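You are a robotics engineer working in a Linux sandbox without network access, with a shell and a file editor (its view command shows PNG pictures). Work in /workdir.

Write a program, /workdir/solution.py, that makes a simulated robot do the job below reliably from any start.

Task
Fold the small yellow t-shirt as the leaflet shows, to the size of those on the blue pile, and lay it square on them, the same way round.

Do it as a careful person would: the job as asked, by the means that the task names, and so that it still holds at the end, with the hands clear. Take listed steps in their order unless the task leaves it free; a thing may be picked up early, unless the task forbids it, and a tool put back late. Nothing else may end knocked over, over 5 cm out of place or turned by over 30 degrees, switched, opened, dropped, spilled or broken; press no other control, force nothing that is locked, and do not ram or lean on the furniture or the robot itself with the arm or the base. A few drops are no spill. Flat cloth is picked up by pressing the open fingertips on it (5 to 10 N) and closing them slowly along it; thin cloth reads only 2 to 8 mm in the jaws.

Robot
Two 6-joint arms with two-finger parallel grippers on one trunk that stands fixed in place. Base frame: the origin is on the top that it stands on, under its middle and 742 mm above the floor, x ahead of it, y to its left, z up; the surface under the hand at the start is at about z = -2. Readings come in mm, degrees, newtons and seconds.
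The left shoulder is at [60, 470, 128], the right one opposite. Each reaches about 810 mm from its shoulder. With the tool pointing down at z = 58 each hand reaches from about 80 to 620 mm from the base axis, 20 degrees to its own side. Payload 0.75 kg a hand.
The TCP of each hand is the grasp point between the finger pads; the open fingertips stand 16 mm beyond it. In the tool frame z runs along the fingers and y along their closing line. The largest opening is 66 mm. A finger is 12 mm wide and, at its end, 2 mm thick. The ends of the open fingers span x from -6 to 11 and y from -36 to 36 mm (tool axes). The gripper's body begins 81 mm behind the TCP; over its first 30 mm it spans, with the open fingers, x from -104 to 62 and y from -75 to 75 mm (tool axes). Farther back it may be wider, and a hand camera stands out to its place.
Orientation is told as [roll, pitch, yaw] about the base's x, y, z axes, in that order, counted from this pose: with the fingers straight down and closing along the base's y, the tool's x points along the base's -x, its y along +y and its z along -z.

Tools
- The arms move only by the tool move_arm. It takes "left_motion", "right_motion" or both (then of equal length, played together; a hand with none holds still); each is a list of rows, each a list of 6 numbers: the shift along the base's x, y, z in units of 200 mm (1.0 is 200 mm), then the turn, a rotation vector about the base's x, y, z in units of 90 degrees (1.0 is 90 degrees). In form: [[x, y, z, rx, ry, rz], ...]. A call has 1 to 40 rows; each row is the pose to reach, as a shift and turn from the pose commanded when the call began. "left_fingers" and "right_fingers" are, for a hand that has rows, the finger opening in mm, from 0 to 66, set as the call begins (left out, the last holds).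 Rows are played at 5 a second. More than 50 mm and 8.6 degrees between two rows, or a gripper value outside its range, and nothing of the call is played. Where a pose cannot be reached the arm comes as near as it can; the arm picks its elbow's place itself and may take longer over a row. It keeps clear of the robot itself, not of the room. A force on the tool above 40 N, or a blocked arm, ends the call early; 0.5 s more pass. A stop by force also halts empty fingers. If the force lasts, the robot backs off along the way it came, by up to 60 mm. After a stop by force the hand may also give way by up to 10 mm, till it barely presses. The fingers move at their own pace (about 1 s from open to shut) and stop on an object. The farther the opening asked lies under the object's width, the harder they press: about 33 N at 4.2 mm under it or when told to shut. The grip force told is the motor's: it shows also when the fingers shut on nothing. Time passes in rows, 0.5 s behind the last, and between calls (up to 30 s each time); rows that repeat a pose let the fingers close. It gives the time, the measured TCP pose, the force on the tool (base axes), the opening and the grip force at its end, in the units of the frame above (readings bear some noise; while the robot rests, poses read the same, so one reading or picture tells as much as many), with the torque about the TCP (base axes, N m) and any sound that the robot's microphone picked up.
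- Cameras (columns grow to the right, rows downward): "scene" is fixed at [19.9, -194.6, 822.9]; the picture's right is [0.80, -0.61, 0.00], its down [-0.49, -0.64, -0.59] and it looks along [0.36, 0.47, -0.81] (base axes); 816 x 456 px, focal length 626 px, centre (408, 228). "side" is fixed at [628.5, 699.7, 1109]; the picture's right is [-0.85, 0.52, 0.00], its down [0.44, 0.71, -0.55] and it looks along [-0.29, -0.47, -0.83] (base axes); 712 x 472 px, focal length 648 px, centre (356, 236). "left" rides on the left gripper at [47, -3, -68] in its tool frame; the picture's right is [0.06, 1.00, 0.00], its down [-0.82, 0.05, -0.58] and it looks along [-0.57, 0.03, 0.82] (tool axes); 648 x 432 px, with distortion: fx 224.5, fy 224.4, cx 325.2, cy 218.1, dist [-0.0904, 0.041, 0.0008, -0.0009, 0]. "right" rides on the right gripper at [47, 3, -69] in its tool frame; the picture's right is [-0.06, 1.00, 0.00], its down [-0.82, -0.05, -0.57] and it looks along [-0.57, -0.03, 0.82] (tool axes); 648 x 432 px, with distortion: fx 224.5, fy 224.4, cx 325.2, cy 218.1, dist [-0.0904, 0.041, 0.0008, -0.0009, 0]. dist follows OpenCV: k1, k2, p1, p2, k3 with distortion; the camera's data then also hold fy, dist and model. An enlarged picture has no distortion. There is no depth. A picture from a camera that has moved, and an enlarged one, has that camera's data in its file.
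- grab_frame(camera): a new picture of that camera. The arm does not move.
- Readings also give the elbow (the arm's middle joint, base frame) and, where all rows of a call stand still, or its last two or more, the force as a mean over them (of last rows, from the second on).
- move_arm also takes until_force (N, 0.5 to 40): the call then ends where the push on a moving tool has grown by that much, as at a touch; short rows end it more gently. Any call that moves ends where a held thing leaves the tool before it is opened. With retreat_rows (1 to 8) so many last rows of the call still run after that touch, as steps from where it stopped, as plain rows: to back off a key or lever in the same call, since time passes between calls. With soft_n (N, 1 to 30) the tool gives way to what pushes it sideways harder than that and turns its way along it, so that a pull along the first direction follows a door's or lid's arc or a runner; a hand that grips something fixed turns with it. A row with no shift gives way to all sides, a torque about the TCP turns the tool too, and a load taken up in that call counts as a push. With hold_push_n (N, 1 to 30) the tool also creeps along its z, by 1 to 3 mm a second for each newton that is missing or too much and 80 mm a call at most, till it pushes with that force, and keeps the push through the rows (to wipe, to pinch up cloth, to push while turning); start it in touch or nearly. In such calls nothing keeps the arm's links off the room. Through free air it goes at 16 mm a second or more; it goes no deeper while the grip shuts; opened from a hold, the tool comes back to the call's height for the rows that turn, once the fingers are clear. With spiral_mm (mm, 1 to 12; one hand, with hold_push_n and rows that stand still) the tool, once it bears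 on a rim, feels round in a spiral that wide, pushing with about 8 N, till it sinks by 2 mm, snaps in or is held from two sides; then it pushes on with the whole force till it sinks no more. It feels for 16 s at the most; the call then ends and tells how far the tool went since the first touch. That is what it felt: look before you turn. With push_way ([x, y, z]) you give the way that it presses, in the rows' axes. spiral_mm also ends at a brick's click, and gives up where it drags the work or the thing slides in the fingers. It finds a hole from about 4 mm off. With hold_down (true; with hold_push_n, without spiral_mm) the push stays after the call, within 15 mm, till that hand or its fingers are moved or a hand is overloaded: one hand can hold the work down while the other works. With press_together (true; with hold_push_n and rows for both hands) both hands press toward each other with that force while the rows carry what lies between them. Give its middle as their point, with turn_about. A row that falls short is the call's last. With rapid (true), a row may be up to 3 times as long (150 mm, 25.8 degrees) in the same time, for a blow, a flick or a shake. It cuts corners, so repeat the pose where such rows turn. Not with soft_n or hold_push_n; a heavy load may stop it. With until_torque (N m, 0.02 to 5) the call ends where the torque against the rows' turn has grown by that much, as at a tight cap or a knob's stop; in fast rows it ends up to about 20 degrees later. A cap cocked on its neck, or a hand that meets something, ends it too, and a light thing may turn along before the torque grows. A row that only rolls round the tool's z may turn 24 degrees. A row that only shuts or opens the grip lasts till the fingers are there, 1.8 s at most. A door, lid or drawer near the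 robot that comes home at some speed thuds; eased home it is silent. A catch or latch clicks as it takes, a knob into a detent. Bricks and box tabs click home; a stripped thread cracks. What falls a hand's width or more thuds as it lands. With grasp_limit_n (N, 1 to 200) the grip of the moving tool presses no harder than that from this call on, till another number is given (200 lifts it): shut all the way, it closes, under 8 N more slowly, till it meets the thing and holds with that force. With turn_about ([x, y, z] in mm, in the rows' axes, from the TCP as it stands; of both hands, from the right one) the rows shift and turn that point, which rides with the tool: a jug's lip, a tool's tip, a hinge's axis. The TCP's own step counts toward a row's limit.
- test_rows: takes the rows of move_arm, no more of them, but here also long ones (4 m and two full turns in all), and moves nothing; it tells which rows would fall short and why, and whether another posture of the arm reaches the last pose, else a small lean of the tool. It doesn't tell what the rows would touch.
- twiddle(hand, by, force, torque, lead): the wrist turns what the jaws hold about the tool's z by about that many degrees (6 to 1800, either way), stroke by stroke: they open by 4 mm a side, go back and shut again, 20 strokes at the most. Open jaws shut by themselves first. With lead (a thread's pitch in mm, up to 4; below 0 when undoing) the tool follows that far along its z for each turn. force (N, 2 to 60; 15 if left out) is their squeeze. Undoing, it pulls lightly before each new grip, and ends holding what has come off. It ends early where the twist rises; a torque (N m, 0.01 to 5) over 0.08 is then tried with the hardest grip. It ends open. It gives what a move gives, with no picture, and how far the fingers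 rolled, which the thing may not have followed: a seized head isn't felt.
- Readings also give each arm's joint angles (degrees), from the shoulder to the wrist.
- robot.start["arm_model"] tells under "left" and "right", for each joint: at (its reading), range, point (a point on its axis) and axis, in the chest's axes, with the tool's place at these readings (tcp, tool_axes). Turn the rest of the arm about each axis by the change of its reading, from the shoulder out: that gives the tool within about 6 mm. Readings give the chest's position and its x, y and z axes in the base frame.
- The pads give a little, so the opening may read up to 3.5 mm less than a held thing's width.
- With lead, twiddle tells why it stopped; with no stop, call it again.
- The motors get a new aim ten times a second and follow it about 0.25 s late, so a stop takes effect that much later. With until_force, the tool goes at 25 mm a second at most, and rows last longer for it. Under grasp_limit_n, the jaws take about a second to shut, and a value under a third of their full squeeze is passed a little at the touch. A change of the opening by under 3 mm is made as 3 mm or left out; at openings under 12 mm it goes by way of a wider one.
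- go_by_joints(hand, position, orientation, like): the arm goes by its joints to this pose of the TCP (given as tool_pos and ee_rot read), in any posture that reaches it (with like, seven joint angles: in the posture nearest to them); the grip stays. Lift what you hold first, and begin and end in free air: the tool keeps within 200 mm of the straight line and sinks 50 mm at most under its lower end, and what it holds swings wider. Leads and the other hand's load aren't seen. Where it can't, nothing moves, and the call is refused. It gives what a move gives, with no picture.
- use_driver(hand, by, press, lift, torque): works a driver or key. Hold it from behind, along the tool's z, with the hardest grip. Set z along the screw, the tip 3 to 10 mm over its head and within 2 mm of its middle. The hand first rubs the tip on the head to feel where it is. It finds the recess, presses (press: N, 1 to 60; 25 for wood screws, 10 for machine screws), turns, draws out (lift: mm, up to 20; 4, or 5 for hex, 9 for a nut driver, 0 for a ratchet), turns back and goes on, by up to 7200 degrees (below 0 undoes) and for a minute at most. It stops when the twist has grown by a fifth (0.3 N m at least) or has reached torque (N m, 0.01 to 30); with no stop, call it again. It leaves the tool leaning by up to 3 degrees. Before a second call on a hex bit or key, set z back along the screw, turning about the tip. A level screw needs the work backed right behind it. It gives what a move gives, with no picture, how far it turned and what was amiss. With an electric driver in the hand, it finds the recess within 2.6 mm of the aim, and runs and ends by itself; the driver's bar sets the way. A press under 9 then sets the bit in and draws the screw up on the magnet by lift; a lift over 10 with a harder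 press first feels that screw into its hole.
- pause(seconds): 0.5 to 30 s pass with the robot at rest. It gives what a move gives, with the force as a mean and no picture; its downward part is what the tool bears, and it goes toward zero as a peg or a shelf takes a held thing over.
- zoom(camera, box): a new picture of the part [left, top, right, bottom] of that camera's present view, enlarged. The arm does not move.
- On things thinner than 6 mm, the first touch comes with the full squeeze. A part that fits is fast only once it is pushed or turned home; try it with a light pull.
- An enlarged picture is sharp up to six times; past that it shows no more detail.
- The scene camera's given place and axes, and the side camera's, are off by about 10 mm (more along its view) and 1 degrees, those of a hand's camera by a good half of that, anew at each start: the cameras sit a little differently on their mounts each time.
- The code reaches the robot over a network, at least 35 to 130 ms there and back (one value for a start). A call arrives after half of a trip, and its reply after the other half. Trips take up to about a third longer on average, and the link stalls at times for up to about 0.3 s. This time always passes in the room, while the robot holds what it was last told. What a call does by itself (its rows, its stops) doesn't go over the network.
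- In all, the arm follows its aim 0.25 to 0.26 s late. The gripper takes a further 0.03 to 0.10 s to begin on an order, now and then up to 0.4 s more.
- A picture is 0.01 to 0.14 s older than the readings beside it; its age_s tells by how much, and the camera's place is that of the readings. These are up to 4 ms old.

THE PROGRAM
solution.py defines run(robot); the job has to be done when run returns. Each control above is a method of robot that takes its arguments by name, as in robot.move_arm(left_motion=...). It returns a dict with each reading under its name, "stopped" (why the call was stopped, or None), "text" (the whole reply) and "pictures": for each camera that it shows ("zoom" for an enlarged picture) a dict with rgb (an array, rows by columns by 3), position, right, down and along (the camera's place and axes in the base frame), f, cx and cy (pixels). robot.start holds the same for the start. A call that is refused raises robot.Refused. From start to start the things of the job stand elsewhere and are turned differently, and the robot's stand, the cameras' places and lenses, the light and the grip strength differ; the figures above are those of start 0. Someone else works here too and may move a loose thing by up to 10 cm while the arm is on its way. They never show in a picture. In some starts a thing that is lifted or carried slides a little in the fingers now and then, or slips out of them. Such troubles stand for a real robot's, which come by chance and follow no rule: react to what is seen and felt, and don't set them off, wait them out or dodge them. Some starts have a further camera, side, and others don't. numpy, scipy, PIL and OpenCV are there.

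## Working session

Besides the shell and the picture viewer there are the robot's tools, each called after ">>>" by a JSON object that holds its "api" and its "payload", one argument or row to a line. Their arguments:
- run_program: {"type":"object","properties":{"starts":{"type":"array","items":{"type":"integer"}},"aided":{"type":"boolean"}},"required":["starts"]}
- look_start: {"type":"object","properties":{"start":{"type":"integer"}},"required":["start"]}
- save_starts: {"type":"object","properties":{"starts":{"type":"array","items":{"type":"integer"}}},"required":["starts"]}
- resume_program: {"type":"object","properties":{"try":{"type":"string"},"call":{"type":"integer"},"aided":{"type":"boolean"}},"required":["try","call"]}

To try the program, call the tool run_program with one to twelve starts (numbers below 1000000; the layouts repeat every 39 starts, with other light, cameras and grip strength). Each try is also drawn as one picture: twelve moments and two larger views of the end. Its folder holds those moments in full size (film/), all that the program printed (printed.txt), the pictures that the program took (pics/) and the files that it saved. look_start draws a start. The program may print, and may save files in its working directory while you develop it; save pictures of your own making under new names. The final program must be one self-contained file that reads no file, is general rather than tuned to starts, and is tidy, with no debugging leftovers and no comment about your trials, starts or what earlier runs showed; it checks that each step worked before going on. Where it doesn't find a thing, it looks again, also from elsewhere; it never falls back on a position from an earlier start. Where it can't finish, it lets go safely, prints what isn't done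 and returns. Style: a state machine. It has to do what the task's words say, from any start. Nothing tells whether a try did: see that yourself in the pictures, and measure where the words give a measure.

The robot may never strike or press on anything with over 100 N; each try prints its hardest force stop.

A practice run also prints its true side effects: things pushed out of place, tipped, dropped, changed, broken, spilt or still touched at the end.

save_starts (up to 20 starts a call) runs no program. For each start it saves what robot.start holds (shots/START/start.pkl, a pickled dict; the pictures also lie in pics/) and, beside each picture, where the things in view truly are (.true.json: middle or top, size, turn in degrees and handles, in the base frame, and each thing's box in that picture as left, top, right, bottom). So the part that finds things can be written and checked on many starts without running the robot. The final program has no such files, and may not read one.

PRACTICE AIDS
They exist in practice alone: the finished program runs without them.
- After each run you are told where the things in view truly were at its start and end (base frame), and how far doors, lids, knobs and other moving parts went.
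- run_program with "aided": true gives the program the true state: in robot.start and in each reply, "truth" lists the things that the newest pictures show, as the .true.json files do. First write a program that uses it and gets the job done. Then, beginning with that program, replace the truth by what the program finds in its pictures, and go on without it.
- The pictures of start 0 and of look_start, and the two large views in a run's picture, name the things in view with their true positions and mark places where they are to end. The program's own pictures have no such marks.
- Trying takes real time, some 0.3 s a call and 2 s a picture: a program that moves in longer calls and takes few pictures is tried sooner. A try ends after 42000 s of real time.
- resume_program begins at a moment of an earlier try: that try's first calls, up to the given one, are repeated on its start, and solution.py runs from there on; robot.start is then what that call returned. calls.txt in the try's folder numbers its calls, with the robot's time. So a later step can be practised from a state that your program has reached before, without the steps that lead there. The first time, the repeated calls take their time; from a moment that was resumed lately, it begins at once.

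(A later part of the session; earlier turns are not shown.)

```bash
cd /workdir && ls && wc -l src/*.py && cat src/10_head.py src/20_kin.py src/30_view.py src/40_calib.py
```

```text
chain.py
crop.py
dev.py
ed.py
exp
fake.py
fin.py
fk.sh
folds.py
geo.py
hems.py
looksel.py
mk.sh
mont.py
om.py
ov.py
pick.py
pics
replay.py
rounds.py
rowm.py
rows.py
runs
sh.sh
shots
solution.py
src
src_014
src_016
src_017
src_018
src_019
src_020
src_021
src_022
src_023
src_024
src_025
st.py
st2.sh
start0
summ.py
tr.py
v
zo.py
    62 src/10_head.py
   103 src/20_kin.py
   126 src/30_view.py
   136 src/40_calib.py
   177 src/45_plan.py
    99 src/50_arms.py
   148 src/60_cloth.py
   142 src/65_room.py
   187 src/70_hands.py
   130 src/75_places.py
   832 src/80_job.py
  2142 total
"""Folds the yellow t-shirt as the leaflet shows and lays it on the blue pile.

Lengths are in mm and in the base frame, angles in radians unless a name says otherwise.
A pose is a pair (point between the fingertips, tool axes as columns).
"""
import contextlib
import itertools
from collections import namedtuple

import cv2
import numpy as np
from scipy import ndimage
from scipy.optimize import least_squares
from scipy.spatial.transform import Rotation
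from scipy.stats import theilslopes

HANDS = ("left", "right")
OTHER = {"left": "right", "right": "left"}
SIDE = {"left": 1.0, "right": -1.0}
UP = np.array([0.0, 0.0, 1.0])
DEG = np.pi / 180


# ---------------------------------------------------------------- small geometry

def norm(v):
    return np.linalg.norm(v, axis=-1)


def unit(v):
    v = np.asarray(v, float)
    return v / (norm(v)[..., None] + 1e-12)


def heading(angle):
    return np.array([np.cos(angle), np.sin(angle)])


def bearing(v):
    return np.arctan2(v[1], v[0])


def normal(v):
    return np.array([-v[1], v[0]])


def wrap(angle):
    return (angle + np.pi) % (2 * np.pi) - np.pi


def at_height(xy, z):
    xy = np.asarray(xy, float)[..., :2]
    return np.concatenate([xy, np.broadcast_to(z, xy.shape[:-1])[..., None]], -1)


def turn(vector):
    return Rotation.from_rotvec(vector).as_matrix()


def turn_between(first, second):
    return Rotation.from_matrix(second @ np.swapaxes(first, -1, -2)).as_rotvec()


# ---------------------------------------------------------------- the arms' geometry

SHOULDER = {hand: np.array([60.0, 470.0 * SIDE[hand], 128.0]) for hand in HANDS}
UPPER_ARM, FOREARM, WRIST_TO_TIP, TCP_TO_TIP = 305.9, 300.0, 216.0, 16.0
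JOINT_LOW = np.array([-170, -88, 25, -165, 8, -168]) * DEG
JOINT_HIGH = np.array([170, 79, 162, 165, 123, 168]) * DEG
WRIST_STOPS = np.array([172, 123.5, 172]) * DEG
FINGERS_DOWN = np.diag([-1.0, 1.0, -1.0])
OPEN = 66.0


def spin(axis, angle):
    """Turns (one or many) about the x, y or z axis, given as 0, 1 or 2."""
    one, two = (axis + 1) % 3, (axis + 2) % 3
    matrix = np.zeros(np.shape(angle) + (3, 3))
    matrix[..., axis, axis] = 1
    matrix[..., one, one] = matrix[..., two, two] = np.cos(angle)
    matrix[..., two, one], matrix[..., one, two] = np.sin(angle), -np.sin(angle)
    return matrix


def tool_axes(yaw, lean=0.0, toward=0.0):
    """Fingers down at this yaw, then leaned so that they point toward that bearing."""
    return spin(2, toward) @ spin(1, -lean) @ spin(2, yaw - toward) @ FINGERS_DOWN


def links(hand, q):
    """Elbow, wrist and tool axes for the joints q: swivel, shoulder, elbow, roll, pitch, roll."""
    q = np.moveaxis(q, -1, 0)
    upper = spin(2, q[0]) @ spin(1, q[1])
    fore = upper @ spin(1, q[2])
    elbow = SHOULDER[hand] + UPPER_ARM * upper[..., 2]
    return elbow, elbow + FOREARM * fore[..., 2], fore @ spin(2, q[3]) @ spin(1, q[4]) @ spin(2, q[5])


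def forward(hand, q):
    _, wrist, axes = links(hand, q)
    return wrist + WRIST_TO_TIP * axes[..., 2], axes


def inverse(hand, point, axes):
    """Joint angles (elbow up) for one pose or many; out of reach the elbow comes out just past its limit."""
    w = point - WRIST_TO_TIP * axes[..., 2] - SHOULDER[hand]
    swivel = np.arctan2(w[..., 1], w[..., 0])
    bend = (norm(w) ** 2 - UPPER_ARM ** 2 - FOREARM ** 2) / (2 * UPPER_ARM * FOREARM)
    elbow = np.arccos(np.clip(bend, -1, np.cos(JOINT_LOW[2] - 0.06)))
    shoulder = (np.arctan2(norm(w[..., :2]), w[..., 2])
                - np.arctan2(FOREARM * np.sin(elbow), UPPER_ARM + FOREARM * np.cos(elbow)))
    m = spin(1, -shoulder - elbow) @ spin(2, -swivel) @ axes
    return np.stack([swivel, shoulder, elbow, np.arctan2(m[..., 1, 2], m[..., 0, 2]),
                     np.arccos(np.clip(m[..., 2, 2], -1, 1)),
                     np.arctan2(m[..., 2, 1], -m[..., 2, 0])], -1)


def shifted(hand, q, shift, offsets=0.0):
    """The joints that move the fingertips by this much; at a joint's limit the tool turns a little."""
    point, axes = forward(hand, q)
    exact, low, high = inverse(hand, point + shift, axes), JOINT_LOW + offsets, JOINT_HIGH + offsets
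    if ((exact > low) & (exact < high)).all() and abs(exact - q).max() < 1:
        return exact

    def misfit(x):
        reached, turned = forward(hand, x)
        return np.r_[reached - point - shift, 30 * turn_between(axes, turned), 10 * (x - q)]

    return least_squares(misfit, np.clip(q, low, high), bounds=(low, high), max_nfev=15).x


def azimuth(hand, point):
    return bearing(np.asarray(point)[:2] - SHOULDER[hand][:2])


def read_pose(reply, hand):
    axes = Rotation.from_euler("xyz", reply[hand + "_ee_rot"], degrees=True).as_matrix() @ FINGERS_DOWN
    return np.array(reply[hand + "_tool_pos"]) + TCP_TO_TIP * axes[:, 2], axes



# Balls that cover the gripper: x, y, z from the fingertips' middle, share of the opening in y, radius.
GRIPPER = np.array([[2, 3, -10, 0.5, 9], [2, -3, -10, -0.5, 9], [0, 7, -42, 0.5, 16],
                    [0, -7, -42, -0.5, 16], [0, 10, -80, 0.5, 24], [0, -10, -80, -0.5, 24],
                    [0, 52, -110, 0, 30], [0, -52, -110, 0, 30], [47, 0, -92, 0, 22],
                    [-82, 10, -125, 0, 33], [-82, -10, -125, 0, 33], [-40, 0, -150, 0, 26],
                    [0, 0, -150, 0, 42], [0, 0, -216, 0, 42]])
ALONG_LINK = np.array([0.0, 0.2, 0.4, 0.6, 0.8])[:, None]
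RADII = np.r_[GRIPPER[:, 4], [40] * 9]


def body(hand, q, opening):
    """Middles of the balls that cover the gripper, the forearm and the upper arm."""
    elbow, wrist, axes = links(hand, q)
    elbow, wrist = elbow[..., None, :], wrist[..., None, :]
    local = GRIPPER[:, :3] + np.outer(GRIPPER[:, 3], [0, opening, 0]) + WRIST_TO_TIP * UP
    return np.concatenate([wrist + local @ np.swapaxes(axes, -1, -2), elbow + ALONG_LINK * (wrist - elbow),
                           elbow + ALONG_LINK[1:] * (SHOULDER[hand] - elbow)], -2)


def gap_between(balls, others):
    """The least distance between two arms' balls (one set or many)."""
    squares = ((balls ** 2).sum(-1)[..., None] + (others ** 2).sum(-1)[..., None, :]
               - 2 * balls @ np.swapaxes(others, -1, -2))
    return (np.sqrt(np.maximum(squares, 0)) - RADII[:, None] - RADII).min((-2, -1))

# ---------------------------------------------------------------- pictures

class Grid:
    """A map of the table seen from above: rows run along x, columns along y."""

    def __init__(self, low, high, cell):
        self.low, self.cell = np.array(low, float), cell
        self.xy = np.stack(np.meshgrid(*(np.arange(a, b, cell) for a, b in zip(low, high)),
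                                       indexing="ij"), -1)
        self.shape = self.xy.shape[:2]

    def pixel(self, xy):
        return ((np.asarray(xy)[..., :2] - self.low) / self.cell)[..., ::-1]

    def place(self, pixel):
        return self.low + self.cell * np.asarray(pixel)[..., ::-1]

    def sample(self, image, xy):
        index = np.moveaxis(np.atleast_2d(self.pixel(xy))[..., ::-1], -1, 0)
        values = ndimage.map_coordinates(image, index, order=1, mode="nearest", output=float)
        return values.reshape(np.shape(xy)[:-1])

    def fill(self, polygon):
        image = np.zeros(self.shape, np.uint8)
        cv2.fillPoly(image, [np.int32(np.round(self.pixel(polygon) * 16))], 1, shift=4)
        return image > 0


def disc(radius):
    return cv2.getStructuringElement(cv2.MORPH_ELLIPSE, (2 * radius + 1,) * 2)


def grown(mask, radius):
    change = cv2.dilate if radius > 0 else cv2.erode
    return change(mask.astype(np.uint8), disc(abs(radius))) > 0


def largest_part(mask):
    labels, count = ndimage.label(mask)
    if count == 0:
        return mask
    return labels == 1 + np.argmax(np.bincount(labels.ravel())[1:])


class View:
    """A hand camera's picture with the camera's place."""

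    def __init__(self, hand, picture, reply):
        self.hand, self.rgb = hand, np.ascontiguousarray(picture["rgb"])
        self.matrix = np.array([[picture["f"], 0, picture["cx"]],
                                [0, picture.get("fy", picture["f"]), picture["cy"]], [0, 0, 1.0]])
        self.dist = np.array(picture.get("dist", np.zeros(5)), float)
        self.position = np.array(picture["position"], float)
        self.axes = np.column_stack([picture[name] for name in ("right", "down", "along")])
        point, axes = read_pose(reply, hand)
        self.joints = inverse(hand, point, axes)
        self.mount = (axes.T @ (self.position - point), axes.T @ self.axes)
        self.clear, self.white = np.ones(self.rgb.shape[:2], bool), np.full(3, 200.0)

    def correct(self, errors):
        """Moves the camera to its true place, given the joints' offsets and the mount's errors."""
        point, axes = forward(self.hand, self.joints + errors[:6])
        self.position = point + axes @ (self.mount[0] + errors[9:])
        self.axes = axes @ turn(errors[6:9]) @ self.mount[1]

    def project(self, points):
        local = (points - self.position) @ self.axes
        depth = np.maximum(local[..., 2], 1e-3)
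        x, y = np.clip(local[..., 0] / depth, -9, 9), np.clip(local[..., 1] / depth, -9, 9)
        k1, k2, p1, p2, k3 = self.dist
        r = x * x + y * y
        gain = 1 + r * (k1 + r * (k2 + r * k3))
        bent = np.stack([x * gain + 2 * p1 * x * y + p2 * (r + 2 * x * x),
                         y * gain + 2 * p2 * x * y + p1 * (r + 2 * y * y)], -1)
        return np.clip(bent * np.diag(self.matrix)[:2] + self.matrix[:2, 2] - 0.5, -9999, 9999)

    def local_rays(self, pixels):
        pixels = np.float64(pixels).reshape(-1, 1, 2) + 0.5
        flat = cv2.undistortPointsIter(pixels, self.matrix, self.dist, None, None, (3, 30, 1e-9))
        return unit(at_height(flat.reshape(-1, 2), 1.0))

    def on_level(self, pixels, z):
        rays = self.local_rays(pixels) @ self.axes.T
        return (self.position + rays * ((z - self.position[2]) / rays[:, 2])[:, None])[:, :2]

    def laid_on(self, points, *images):
        """The images of this view, laid on a grid of points."""
        pixels = np.float32(self.project(points))
        return [cv2.remap(np.float32(image) if image.dtype == bool else image, pixels, None,
                          cv2.INTER_LINEAR) for image in images]

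    def colours_at(self, points):
        """The colours on a grid of points as shares of the table's white, and where they are seen."""
        image, clear = self.laid_on(points, np.float32((self.rgb + 4.0) / (self.white + 4)), self.clear)
        return image, clear > 0.99

    def colours(self, grid, z):
        return self.colours_at(at_height(grid.xy, z))


def table_white(views):
    pixels = np.concatenate([view.rgb[:170:3, ::3].reshape(-1, 3) for view in views])
    return np.median(pixels[pixels.min(1) >= np.percentile(pixels.min(1), 60)], 0)


def mosaic(views, grid, z):
    """The views joined on the level z, each place taken from those that see it most steeply."""
    total, weights = 0.0, 1e-9
    for view in views:
        image, seen = view.colours(grid, z)
        steepness = unit(at_height(grid.xy, z) - view.position)[..., 2]
        weight = np.minimum(cv2.distanceTransform(np.uint8(seen), cv2.DIST_L2, 3) / 12, 1) * steepness ** 12
        total, weights = total + image * weight[..., None], weights + weight
    return np.float32(total / weights[..., None])


def is_yellow(image):
    red, green, blue = np.moveaxis(cv2.GaussianBlur(image, (0, 0), 0.8), -1, 0)
    return (blue < 0.66 * np.minimum(red, 1.15 * green)) & (red > 0.12)


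def is_blue(image):
    red, green, blue = np.moveaxis(cv2.GaussianBlur(image, (0, 0), 0.8), -1, 0)
    return (blue > 1.35 * red) & (blue > red + 0.12) & (blue > green)


# ---------------------------------------------------------------- calibration

ERROR_SPREAD = np.r_[np.array([1.5, 0.7, 0.8, 4, 2, 3, 0.5, 0.5, 0.5]) * DEG, 5, 5, 8]
FINGER_CORNERS = np.array([[7.5, -33.0, 0.0], [7.5, 33.0, 0.0]])


def finger_mask(views):
    """The fingers are what stays dark in all pictures of one hand."""
    bright = np.sort([view.rgb.max(2) for view in views], 0)[-2]
    dark = bright < 0.58 * np.median(bright[:150])
    dark[:140] = False
    labels = ndimage.label(grown(grown(dark, -1), 1))[0]
    return (labels > 0) & (np.bincount(labels.ravel())[labels] > 8000)


def finger_corners(mask, view):
    """Pixels of the fingertips' near inner corners."""
    point, axes = view.mount
    middle = -point @ axes
    split = view.matrix[0, 2] + view.matrix[0, 0] * middle[0] / middle[2]
    corners = []
    for sign in (-1, 1):
        score = np.where(sign * (columns - split) > 0, rows + 0.6 * sign * columns, np.inf)
        best = score < score.min() + 0.7
        corners.append([columns[best].mean() - 0.8 * sign, rows[best].mean() - 0.8])
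    return np.array(corners)


def features(view):
    """Keypoints' rays and descriptors, from the plain picture and from its view from above."""
    sift = cv2.SIFT_create(1200, contrastThreshold=0.008)
    grid = Grid((-150, -500), (520, 500), 1.5)
    grey = cv2.cvtColor(view.rgb, cv2.COLOR_RGB2GRAY)
    clear = grown(view.clear, -8)
    flat, flat_clear = view.laid_on(at_height(grid.xy, 25.0), grey, clear)
    found = []
    for image, mask in ((grey, clear), (flat, grown(flat_clear > 0.99, -4))):
        points, descriptors = sift.detectAndCompute(image, mask.astype(np.uint8))
        if len(points) < 2:
            found.append(None)
            continue
        pixels = np.array([point.pt for point in points]) - 0.25
        if image is flat:
            pixels = view.project(at_height(grid.place(pixels), 25.0))
        found.append((view.local_rays(pixels), descriptors))
    return found


def match_views(views):
    """Arrays (first view, second view, ray in the first, ray in the second) of like keypoints."""
    found = [features(view) for view in views]
    matcher, matches = cv2.BFMatcher(), []
    for i, j in itertools.combinations(range(len(views)), 2):
        if norm(views[i].position - views[j].position) < 40:
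            continue
        for one, two in zip(found[i], found[j]):
            if one is None or two is None:
                continue
            pairs = [(a.queryIdx, a.trainIdx) for a, b in matcher.knnMatch(one[1], two[1], 2)
                     if a.distance < 0.72 * b.distance]
            if len(pairs) < 5:
                continue
            first, second = np.transpose(pairs)
            a, b = one[0][first], two[0][second]
            miss, _, depth = meet(views[i].position, a @ views[i].axes.T,
                                  views[j].position, b @ views[j].axes.T)
            good = np.flatnonzero((abs(miss) < 0.15) & (depth > 80) & (depth < 2500))
            matches += [(i, j, a[k], b[k]) for k in good[::1 + len(good) // 40]]
    return [np.array(column) for column in zip(*matches)]


def meet(origin_a, a, origin_b, b):
    """For pairs of rays: the angle by which they miss, where they meet, and how far off that is."""
    across, base = np.cross(a, b), origin_b - origin_a
    off_a, off_b = np.cross(base, a), np.cross(base, b)
    size = (across ** 2).sum(-1) + 1e-9
    far_a, far_b = (off_b * across).sum(-1) / size, (off_a * across).sum(-1) / size
    miss = (base * across).sum(-1) / np.sqrt((off_a ** 2 + off_b ** 2).sum(-1))
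    point = (origin_a + far_a[:, None] * a + origin_b + far_b[:, None] * b) / 2
    return miss, point, np.minimum(far_a, far_b)


def points_in_space(views):
    """The points that views with true camera places agree on."""
    matches = match_views(views)
    if not matches:
        return np.zeros((0, 3))
    first, second, ray_a, ray_b = matches
    position, axes = np.array([view.position for view in views]), np.array([view.axes for view in views])
    a, b = np.einsum("nij,nj->ni", axes[first], ray_a), np.einsum("nij,nj->ni", axes[second], ray_b)
    miss, points, _ = meet(position[first], a, position[second], b)
    return points[(abs(miss) < 0.012) & (norm(a - b) > 0.15)]


def calibrate(views, fingers):
    """Finds the joints' offsets and the cameras' mounts that make all pictures agree.

    Returns the errors for each hand, and the points in space that the pictures agree on.
    """
    matches = match_views(views)
    if not matches:
        return None, np.zeros((0, 3))
    first, second, ray_a, ray_b = matches
    own = {hand: [k for k, view in enumerate(views) if view.hand == hand] for hand in HANDS}
    joints = np.array([view.joints for view in views])
    mount_point, mount_axes = (np.array([view.mount[k] for view in views]) for k in (0, 1))
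    sample = {hand: views[own[hand][-1]] for hand in HANDS}
    tip_rays = {hand: view.local_rays(finger_corners(fingers[hand], view))
                for hand, view in sample.items()}

    def evaluate(x):
        position, axes, tips = np.zeros((len(views), 3)), np.zeros((len(views), 3, 3)), []
        for hand, errors in zip(HANDS, x.reshape(2, -1) * ERROR_SPREAD):
            k, twist = own[hand], turn(errors[6:9])
            point, tool = forward(hand, joints[k] + errors[:6])
            position[k] = point + np.einsum("nij,nj->ni", tool, mount_point[k] + errors[9:])
            axes[k] = tool @ twist @ mount_axes[k]
            seen = unit(FINGER_CORNERS - sample[hand].mount[0] - errors[9:])
            tips.append(seen @ twist @ sample[hand].mount[1] - tip_rays[hand])
        a, b = np.einsum("nij,nj->ni", axes[first], ray_a), np.einsum("nij,nj->ni", axes[second], ray_b)
        miss, points, _ = meet(position[first], a, position[second], b)
        return miss, np.ravel(tips), points, norm(a - b)

    def residuals(x, scale):
        miss, tips = evaluate(x)[:2]
        return np.r_[0.5 * np.sign(miss) * np.sqrt(np.log1p((miss / scale) ** 2)), tips / 0.003, x]

    x = np.zeros(2 * len(ERROR_SPREAD))
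    for scale in (0.04, 0.012, 0.005, 0.0025):
        x = least_squares(residuals, x, args=(scale,), max_nfev=20).x
    miss, _, points, spread = evaluate(x)
    errors = dict(zip(HANDS, x.reshape(2, -1) * ERROR_SPREAD))
    return errors, points[(abs(miss) < 0.003) & (spread > 0.15)]
```

```bash
cd /workdir && cat src/45_plan.py src/50_arms.py
```

```text
# ---------------------------------------------------------------- planning the hands' ways

class Trouble(Exception):
    """A step did not go as planned."""


class NoWay(Trouble):
    """The arms cannot do this without leaving their reach or touching something."""


Box = namedtuple("Box", "middle axes half")
ROBOT_PARTS = [Box(np.array([0, 0, 40.0]), spin(2, angle), (57, 24, 50))
               for angle in np.arange(4) * np.pi / 4]
ROBOT_PARTS += [Box(np.array([-307, 0, 403.0]), spin(1, -0.29), (232, 36, 400))]
ROBOT_PARTS += [Box(np.array([0, 472 * side, 0]), np.eye(3), (160, 110, 18)) for side in (1, -1)]
ROBOT_PARTS += [Box(np.array([0, 472 * side, 0]), np.eye(3), (135, 88, 160)) for side in (1, -1)]
OFF_SHOULDER = np.array([147] * 2 + [122] * 4 + [109] * 8 + [0] * 5)

# A stop on a hand's way: the fingertips' place, the yaw wanted there (up to half turns), how much
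# that yaw matters, whether both fingertips have to touch, the lean wanted (a level vector), and the
# slope of what they touch (a level vector, uphill).
Stop = namedtuple("Stop", "point yaw strict level lean slope", defaults=(1.0, False, (0.0, 0.0), (0.0, 0.0)))

# The tool's attitudes to choose from: its turn from the yaw wanted, its cant about the jaws' closing
# line, and its pitch about the ridge of cloth between them.
TURNS, CANTS, PITCHES = DEG * np.array(list(itertools.product(
    range(0, 360, 15), (-95, -80, -66, -54, -44, -36, -28, -20, -10, 0, 10, 20, 28, 36, 44, 54, 66, 80, 95),
    (-75, -51, -34, -17, 0, 17, 34, 51, 75)))).T
ATTITUDES = spin(2, TURNS) @ spin(0, PITCHES) @ spin(1, -CANTS) @ FINGERS_DOWN


def box_distance(box, points):
    outside = abs((points - box.middle) @ box.axes) - box.half
    return norm(np.maximum(outside, 0)) + np.minimum(outside.max(-1), 0)


def joint_room(q):
    """How far the joints are from their limits, and the elbow from sticking out over the robot's side."""
    elbow_in = 0.2 + np.sin(q[..., 1]) * abs(np.sin(q[..., 0]))
    return np.minimum(np.minimum(q - JOINT_LOW, JOINT_HIGH - q).min(-1), elbow_in)


def crowding(gap):
    return np.maximum(0, 1 - gap / 22) ** 2 + 50 * (gap < 2)


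def leaning_in(stop, other):
    """Hands that work close together point toward each other, to keep their bodies apart."""
    toward = (other.point - stop.point)[:2]
    return stop._replace(lean=stop.lean + 0.35 * unit(toward) * (norm(toward) < 190))


class Planner:
    """Chooses the tools' axes along the fingertips' ways, clear of the room and of each other."""

    def __init__(self):
        self.table, self.things = 0.0, {}

    def clearance(self, hand, balls):
        balls, radii = balls[..., :-4, :], RADII[:-4]
        soft = balls[..., 2] - self.table + 8
        hard = norm(balls - SHOULDER[hand]) - OFF_SHOULDER
        low, high = balls.reshape(-1, 3).min(0), balls.reshape(-1, 3).max(0)
        for name, box in [*enumerate(ROBOT_PARTS), *self.things.items()]:
            if box_distance(box, (low + high) / 2) > norm(high - low) / 2 + 70:
                continue
            if name == "pile":
                soft = np.minimum(soft, box_distance(box, balls))
            else:
                hard = np.minimum(hard, box_distance(box, balls))
        soft[..., :2] += 25
        return (np.minimum(soft, hard) - radii).min(-1)

    def choices(self, hand, stop, opening, most=220):
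        """The joints, balls, costs and twists of the best postures at a stop."""
        axes = turn(at_height(-normal(stop.slope), 0.0)) @ spin(2, stop.yaw) @ ATTITUDES
        q = inverse(hand, stop.point, axes)
        room = joint_room(q)
        if stop.level:
            above = inverse(hand, stop.point + 50 * UP, axes)
            usable = (PITCHES == 0) & (abs(CANTS) < 45 * DEG) & (abs(above - q).max(-1) < 0.8)
            room = np.where(usable, np.minimum(room, joint_room(above)), -1)
        ridge = heading(stop.yaw + TURNS)
        cost = (stop.strict * (wrap(2 * TURNS) / 2) ** 2 + 0.6 * (CANTS - stop.lean @ ridge) ** 2
                + 0.6 * np.clip(stop.strict, 1, 3) * (PITCHES - stop.lean @ normal(ridge)) ** 2
                + np.maximum(0, 1 - room / 0.12) ** 2 + 0.03 * q[:, 3] ** 2)
        best = np.flatnonzero(room > 0)
        best = best[np.argsort(cost[best])[:4 * most]]
        if len(best) == 0:
            raise NoWay("out of the %s hand's reach" % hand)
        balls = body(hand, q[best], opening)
        gap = self.clearance(hand, balls)
        cost = cost[best] + crowding(gap) + 100 * stop.level * (gap < -2)
        kept = np.argsort(cost)[:most]
        twist = 0.6 * min(stop.strict, 3) * CANTS + 12 * (np.cos(TURNS + 0.01) < 0)
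        return q[best[kept]], balls[kept], cost[kept], twist[best[kept]]

    @staticmethod
    def cheapest(choices, others, start):
        """The cost, joints and balls of the smoothest cheap chain through the choices."""
        total, before, trail = np.zeros(1), None if start is None else start[None], []
        for k, (q, balls, cost, twist) in enumerate(choices):
            if others is not None:
                cost = cost + crowding(gap_between(balls, others[k]))
            change = total[None] + (0 if before is None else ((q[:, None] - before) ** 2).sum(-1) ** 1.5)
            if k:
                change = change + abs(twist[:, None] - choices[k - 1][3])
            trail.append(np.broadcast_to(change.argmin(1), len(q)))
            total, before = cost + change.min(1), q
        picks = [total.argmin()]
        for back in trail[:0:-1]:
            picks.insert(0, back[picks[0]])
        return total.min(), *(np.array([c[part][k] for c, k in zip(choices, picks)]) for part in (0, 1))

    def plan(self, ways, starts, standing, opening=40.0):
        """Joint paths through the stops of one or both hands, and their cost for each stop.

        starts holds the joints of hands that go on from where they are; standing those of a hand at rest.
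        """
        if len(ways) == 2:
            ways = {hand: [leaning_in(*pair) for pair in zip(way, ways[OTHER[hand]])] for hand, way in ways.items()}
        choices = {hand: [self.choices(hand, stop, opening) for stop in way] for hand, way in ways.items()}
        best = (np.inf, None)
        for first in ways:
            second, count = OTHER[first], len(ways[first])
            others = [body(second, standing[second], OPEN)] * count if second in standing else None
            paths, costs = {}, {}
            for hand in [first, second, first] if second in ways else [first]:
                costs[hand], paths[hand], others = self.cheapest(choices[hand], others, starts.get(hand))
            best = min(best, (sum(costs.values()), paths), key=lambda found: found[0])
        if best[0] > 50 + count or count > 1 and self.gaps(
                {**{hand: np.array([q] * count) for hand, q in standing.items()}, **best[1]}, opening, 0).min() < -9:
            raise NoWay("no room for the hands")
        return best[1], best[0] / count

    def gaps(self, paths, opening, sag):
        """The least gaps along the paths: between the arms, and between each arm and the room."""
        balls = {hand: body(hand, np.linspace(path[:-1], path[1:], 10), opening) for hand, path in paths.items()}
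        return np.array([gap_between(*balls.values()).min()]
                        + [self.clearance(hand, balls[hand] - sag * UP).min() for hand in HANDS])

    def free_way(self, start, end):
        """Joint paths for both hands from start to end on which they touch nothing."""
        def gaps(paths):
            return self.gaps(paths, OPEN, 25)

        def raised(q):
            return np.r_[q[0], max(q[1] - 0.35, -1.0), q[2:]]

        def drawn_in(q):
            return np.r_[q[0], -0.6, 1.7, q[3:]]

        def swung_ahead(q):
            return raised(np.r_[0.6 * q[0], q[1:]])

        def detours(a, b):
            if a is b:
                return [[a] * 4]
            return [np.linspace(a, b, 4), [a, raised(a), raised(b), b], [a, a, a, b], [a, b, b, b],
                    [a, drawn_in(a), drawn_in(b), b], [a, swung_ahead(a), swung_ahead(b), b]]

        wanted = np.minimum(14, np.minimum(*(gaps({hand: np.array([q[hand]] * 2) for hand in HANDS})
                                             for q in (start, end))) - 3)
        options = sorted(itertools.product(*(enumerate(detours(start[hand], end[hand])) for hand in HANDS)),
                         key=lambda pair: pair[0][0] + pair[1][0])
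        chance = np.random.default_rng(0)
        for scatter, pair in itertools.product(np.linspace(0, 0.4, 12), options):
            paths = {hand: np.array(path) for hand, (_, path) in zip(HANDS, pair)}
            for hand, path in paths.items():
                if scatter and start[hand] is not end[hand]:
                    via = path[1:3] + chance.normal(0, scatter, (2, 6))
                    path[1:3] = np.where(joint_room(via)[:, None] > 0, via, path[1:3])
            if (gaps(paths) >= wanted).all():
                return paths
        raise NoWay("no free way")

# ---------------------------------------------------------------- moving the arms

def in_rows(paths, step, swing):
    """Poses along the hands' joint paths of equal length, no farther apart than step and swing."""
    rows = {hand: [] for hand in paths}
    for k in range(1, max(map(len, paths.values()))):
        for count in itertools.count(2):
            parts = {hand: forward(hand, np.linspace(path[k - 1], path[k], count))
                     for hand, path in paths.items()}
            if all(norm(np.diff(points, axis=0)).max() <= step
                   and norm(turn_between(axes[:-1], axes[1:])).max() <= swing
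                   for points, axes in parts.values()):
                break
        for hand, (points, axes) in parts.items():
            rows[hand] += zip(points[1:], axes[1:])
    return rows


class Arms:
    """Moves the hands to true poses, allowing for the offsets of the joints' readings."""

    def __init__(self, robot):
        self.robot, self.reply = robot, robot.start
        self.errors = {hand: np.zeros(len(ERROR_SPREAD)) for hand in HANDS}
        self.command = {hand: read_pose(self.reply, hand) for hand in HANDS}
        self.doubt = dict.fromkeys(HANDS, 0.2)

    def joints(self, hand):
        return inverse(hand, *self.command[hand]) + self.errors[hand][:6]

    def aim(self, hand):
        return forward(hand, self.joints(hand))

    def pose(self, hand):
        return forward(hand, inverse(hand, *read_pose(self.reply, hand)) + self.errors[hand][:6])

    def force(self, hand):
        return np.array(self.reply[hand + "_ft_force"])

    def opening(self, hand):
        return self.reply[hand + "_gripper_width"]

    def as_read(self, hand, q):
        """The readings that go with these joints, with the wrist kept off its stops."""
        offsets = self.errors[hand][:6]
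        return (shifted(hand, q, 0.0, offsets) if (abs(q - offsets)[3:] > WRIST_STOPS).any() else q) - offsets

    def play(self, paths, fingers=None, step=45.0, **options):
        """Plays a joint path for each hand named; returns None, or why it ended early."""
        rapid = step > 48
        paths = {hand: np.array([inverse(hand, *self.command[hand]), *(self.as_read(hand, q) for q in path)])
                 for hand, path in paths.items()}
        rows = in_rows(paths, step, (20 if rapid else 8.3) * DEG)
        if rapid:
            options["rapid"] = True
        for hand in rows:
            width = fingers.get(hand) if isinstance(fingers, dict) else fingers
            if width is not None:
                options[hand + "_fingers"] = float(width)
        for begin in range(0, max(map(len, rows.values())), 40):
            for hand, path in rows.items():
                point, axes = self.command[hand]
                options[hand + "_motion"] = [
                    np.r_[(p - point - TCP_TO_TIP * (a - axes)[:, 2]) / 200,
                          turn_between(axes, a) / (90 * DEG)].tolist()
                    for p, a in path[begin:begin + 40]]
            self.reply = self.robot.move_arm(**options)
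            fault, short = self.reply["stopped"], "out of reach" in self.reply["text"]
            for hand, path in rows.items():
                wanted, reached = path[:begin + 40][-1], read_pose(self.reply, hand)
                astray = norm(reached[0] - wanted[0]) > (30 if short else 50)
                self.command[hand] = wanted
                if short or astray or self.reply["stopped"]:
                    self.command[hand], self.doubt[hand] = reached, 2.0
                if astray:
                    fault = fault or "the %s hand did not get there" % hand
            if fault:
                return fault
        return None

    def pressed(self, hand, depth):
        """After the hand has crept to a force: its command lies about this far beyond where it stands."""
        point, axes = self.command[hand]
        beyond = (point - read_pose(self.reply, hand)[0]) @ axes[:, 2]
        self.command[hand] = point + (depth - beyond) * axes[:, 2], axes
        self.doubt[hand] += 0.8

    def hangs_free(self, hand):
        """In free air the hand stands about where its command is, which tells how far that has crept."""
        point, axes = self.command[hand]
        self.doubt[hand] = share = self.doubt[hand] / (1 + self.doubt[hand])
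        self.command[hand] = point + share * (read_pose(self.reply, hand)[0] - point), axes

    def view(self, hand):
        view = View(hand, self.robot.grab_frame(camera=hand)["pictures"][hand], self.reply)
        view.correct(self.errors[hand])
        return view
```

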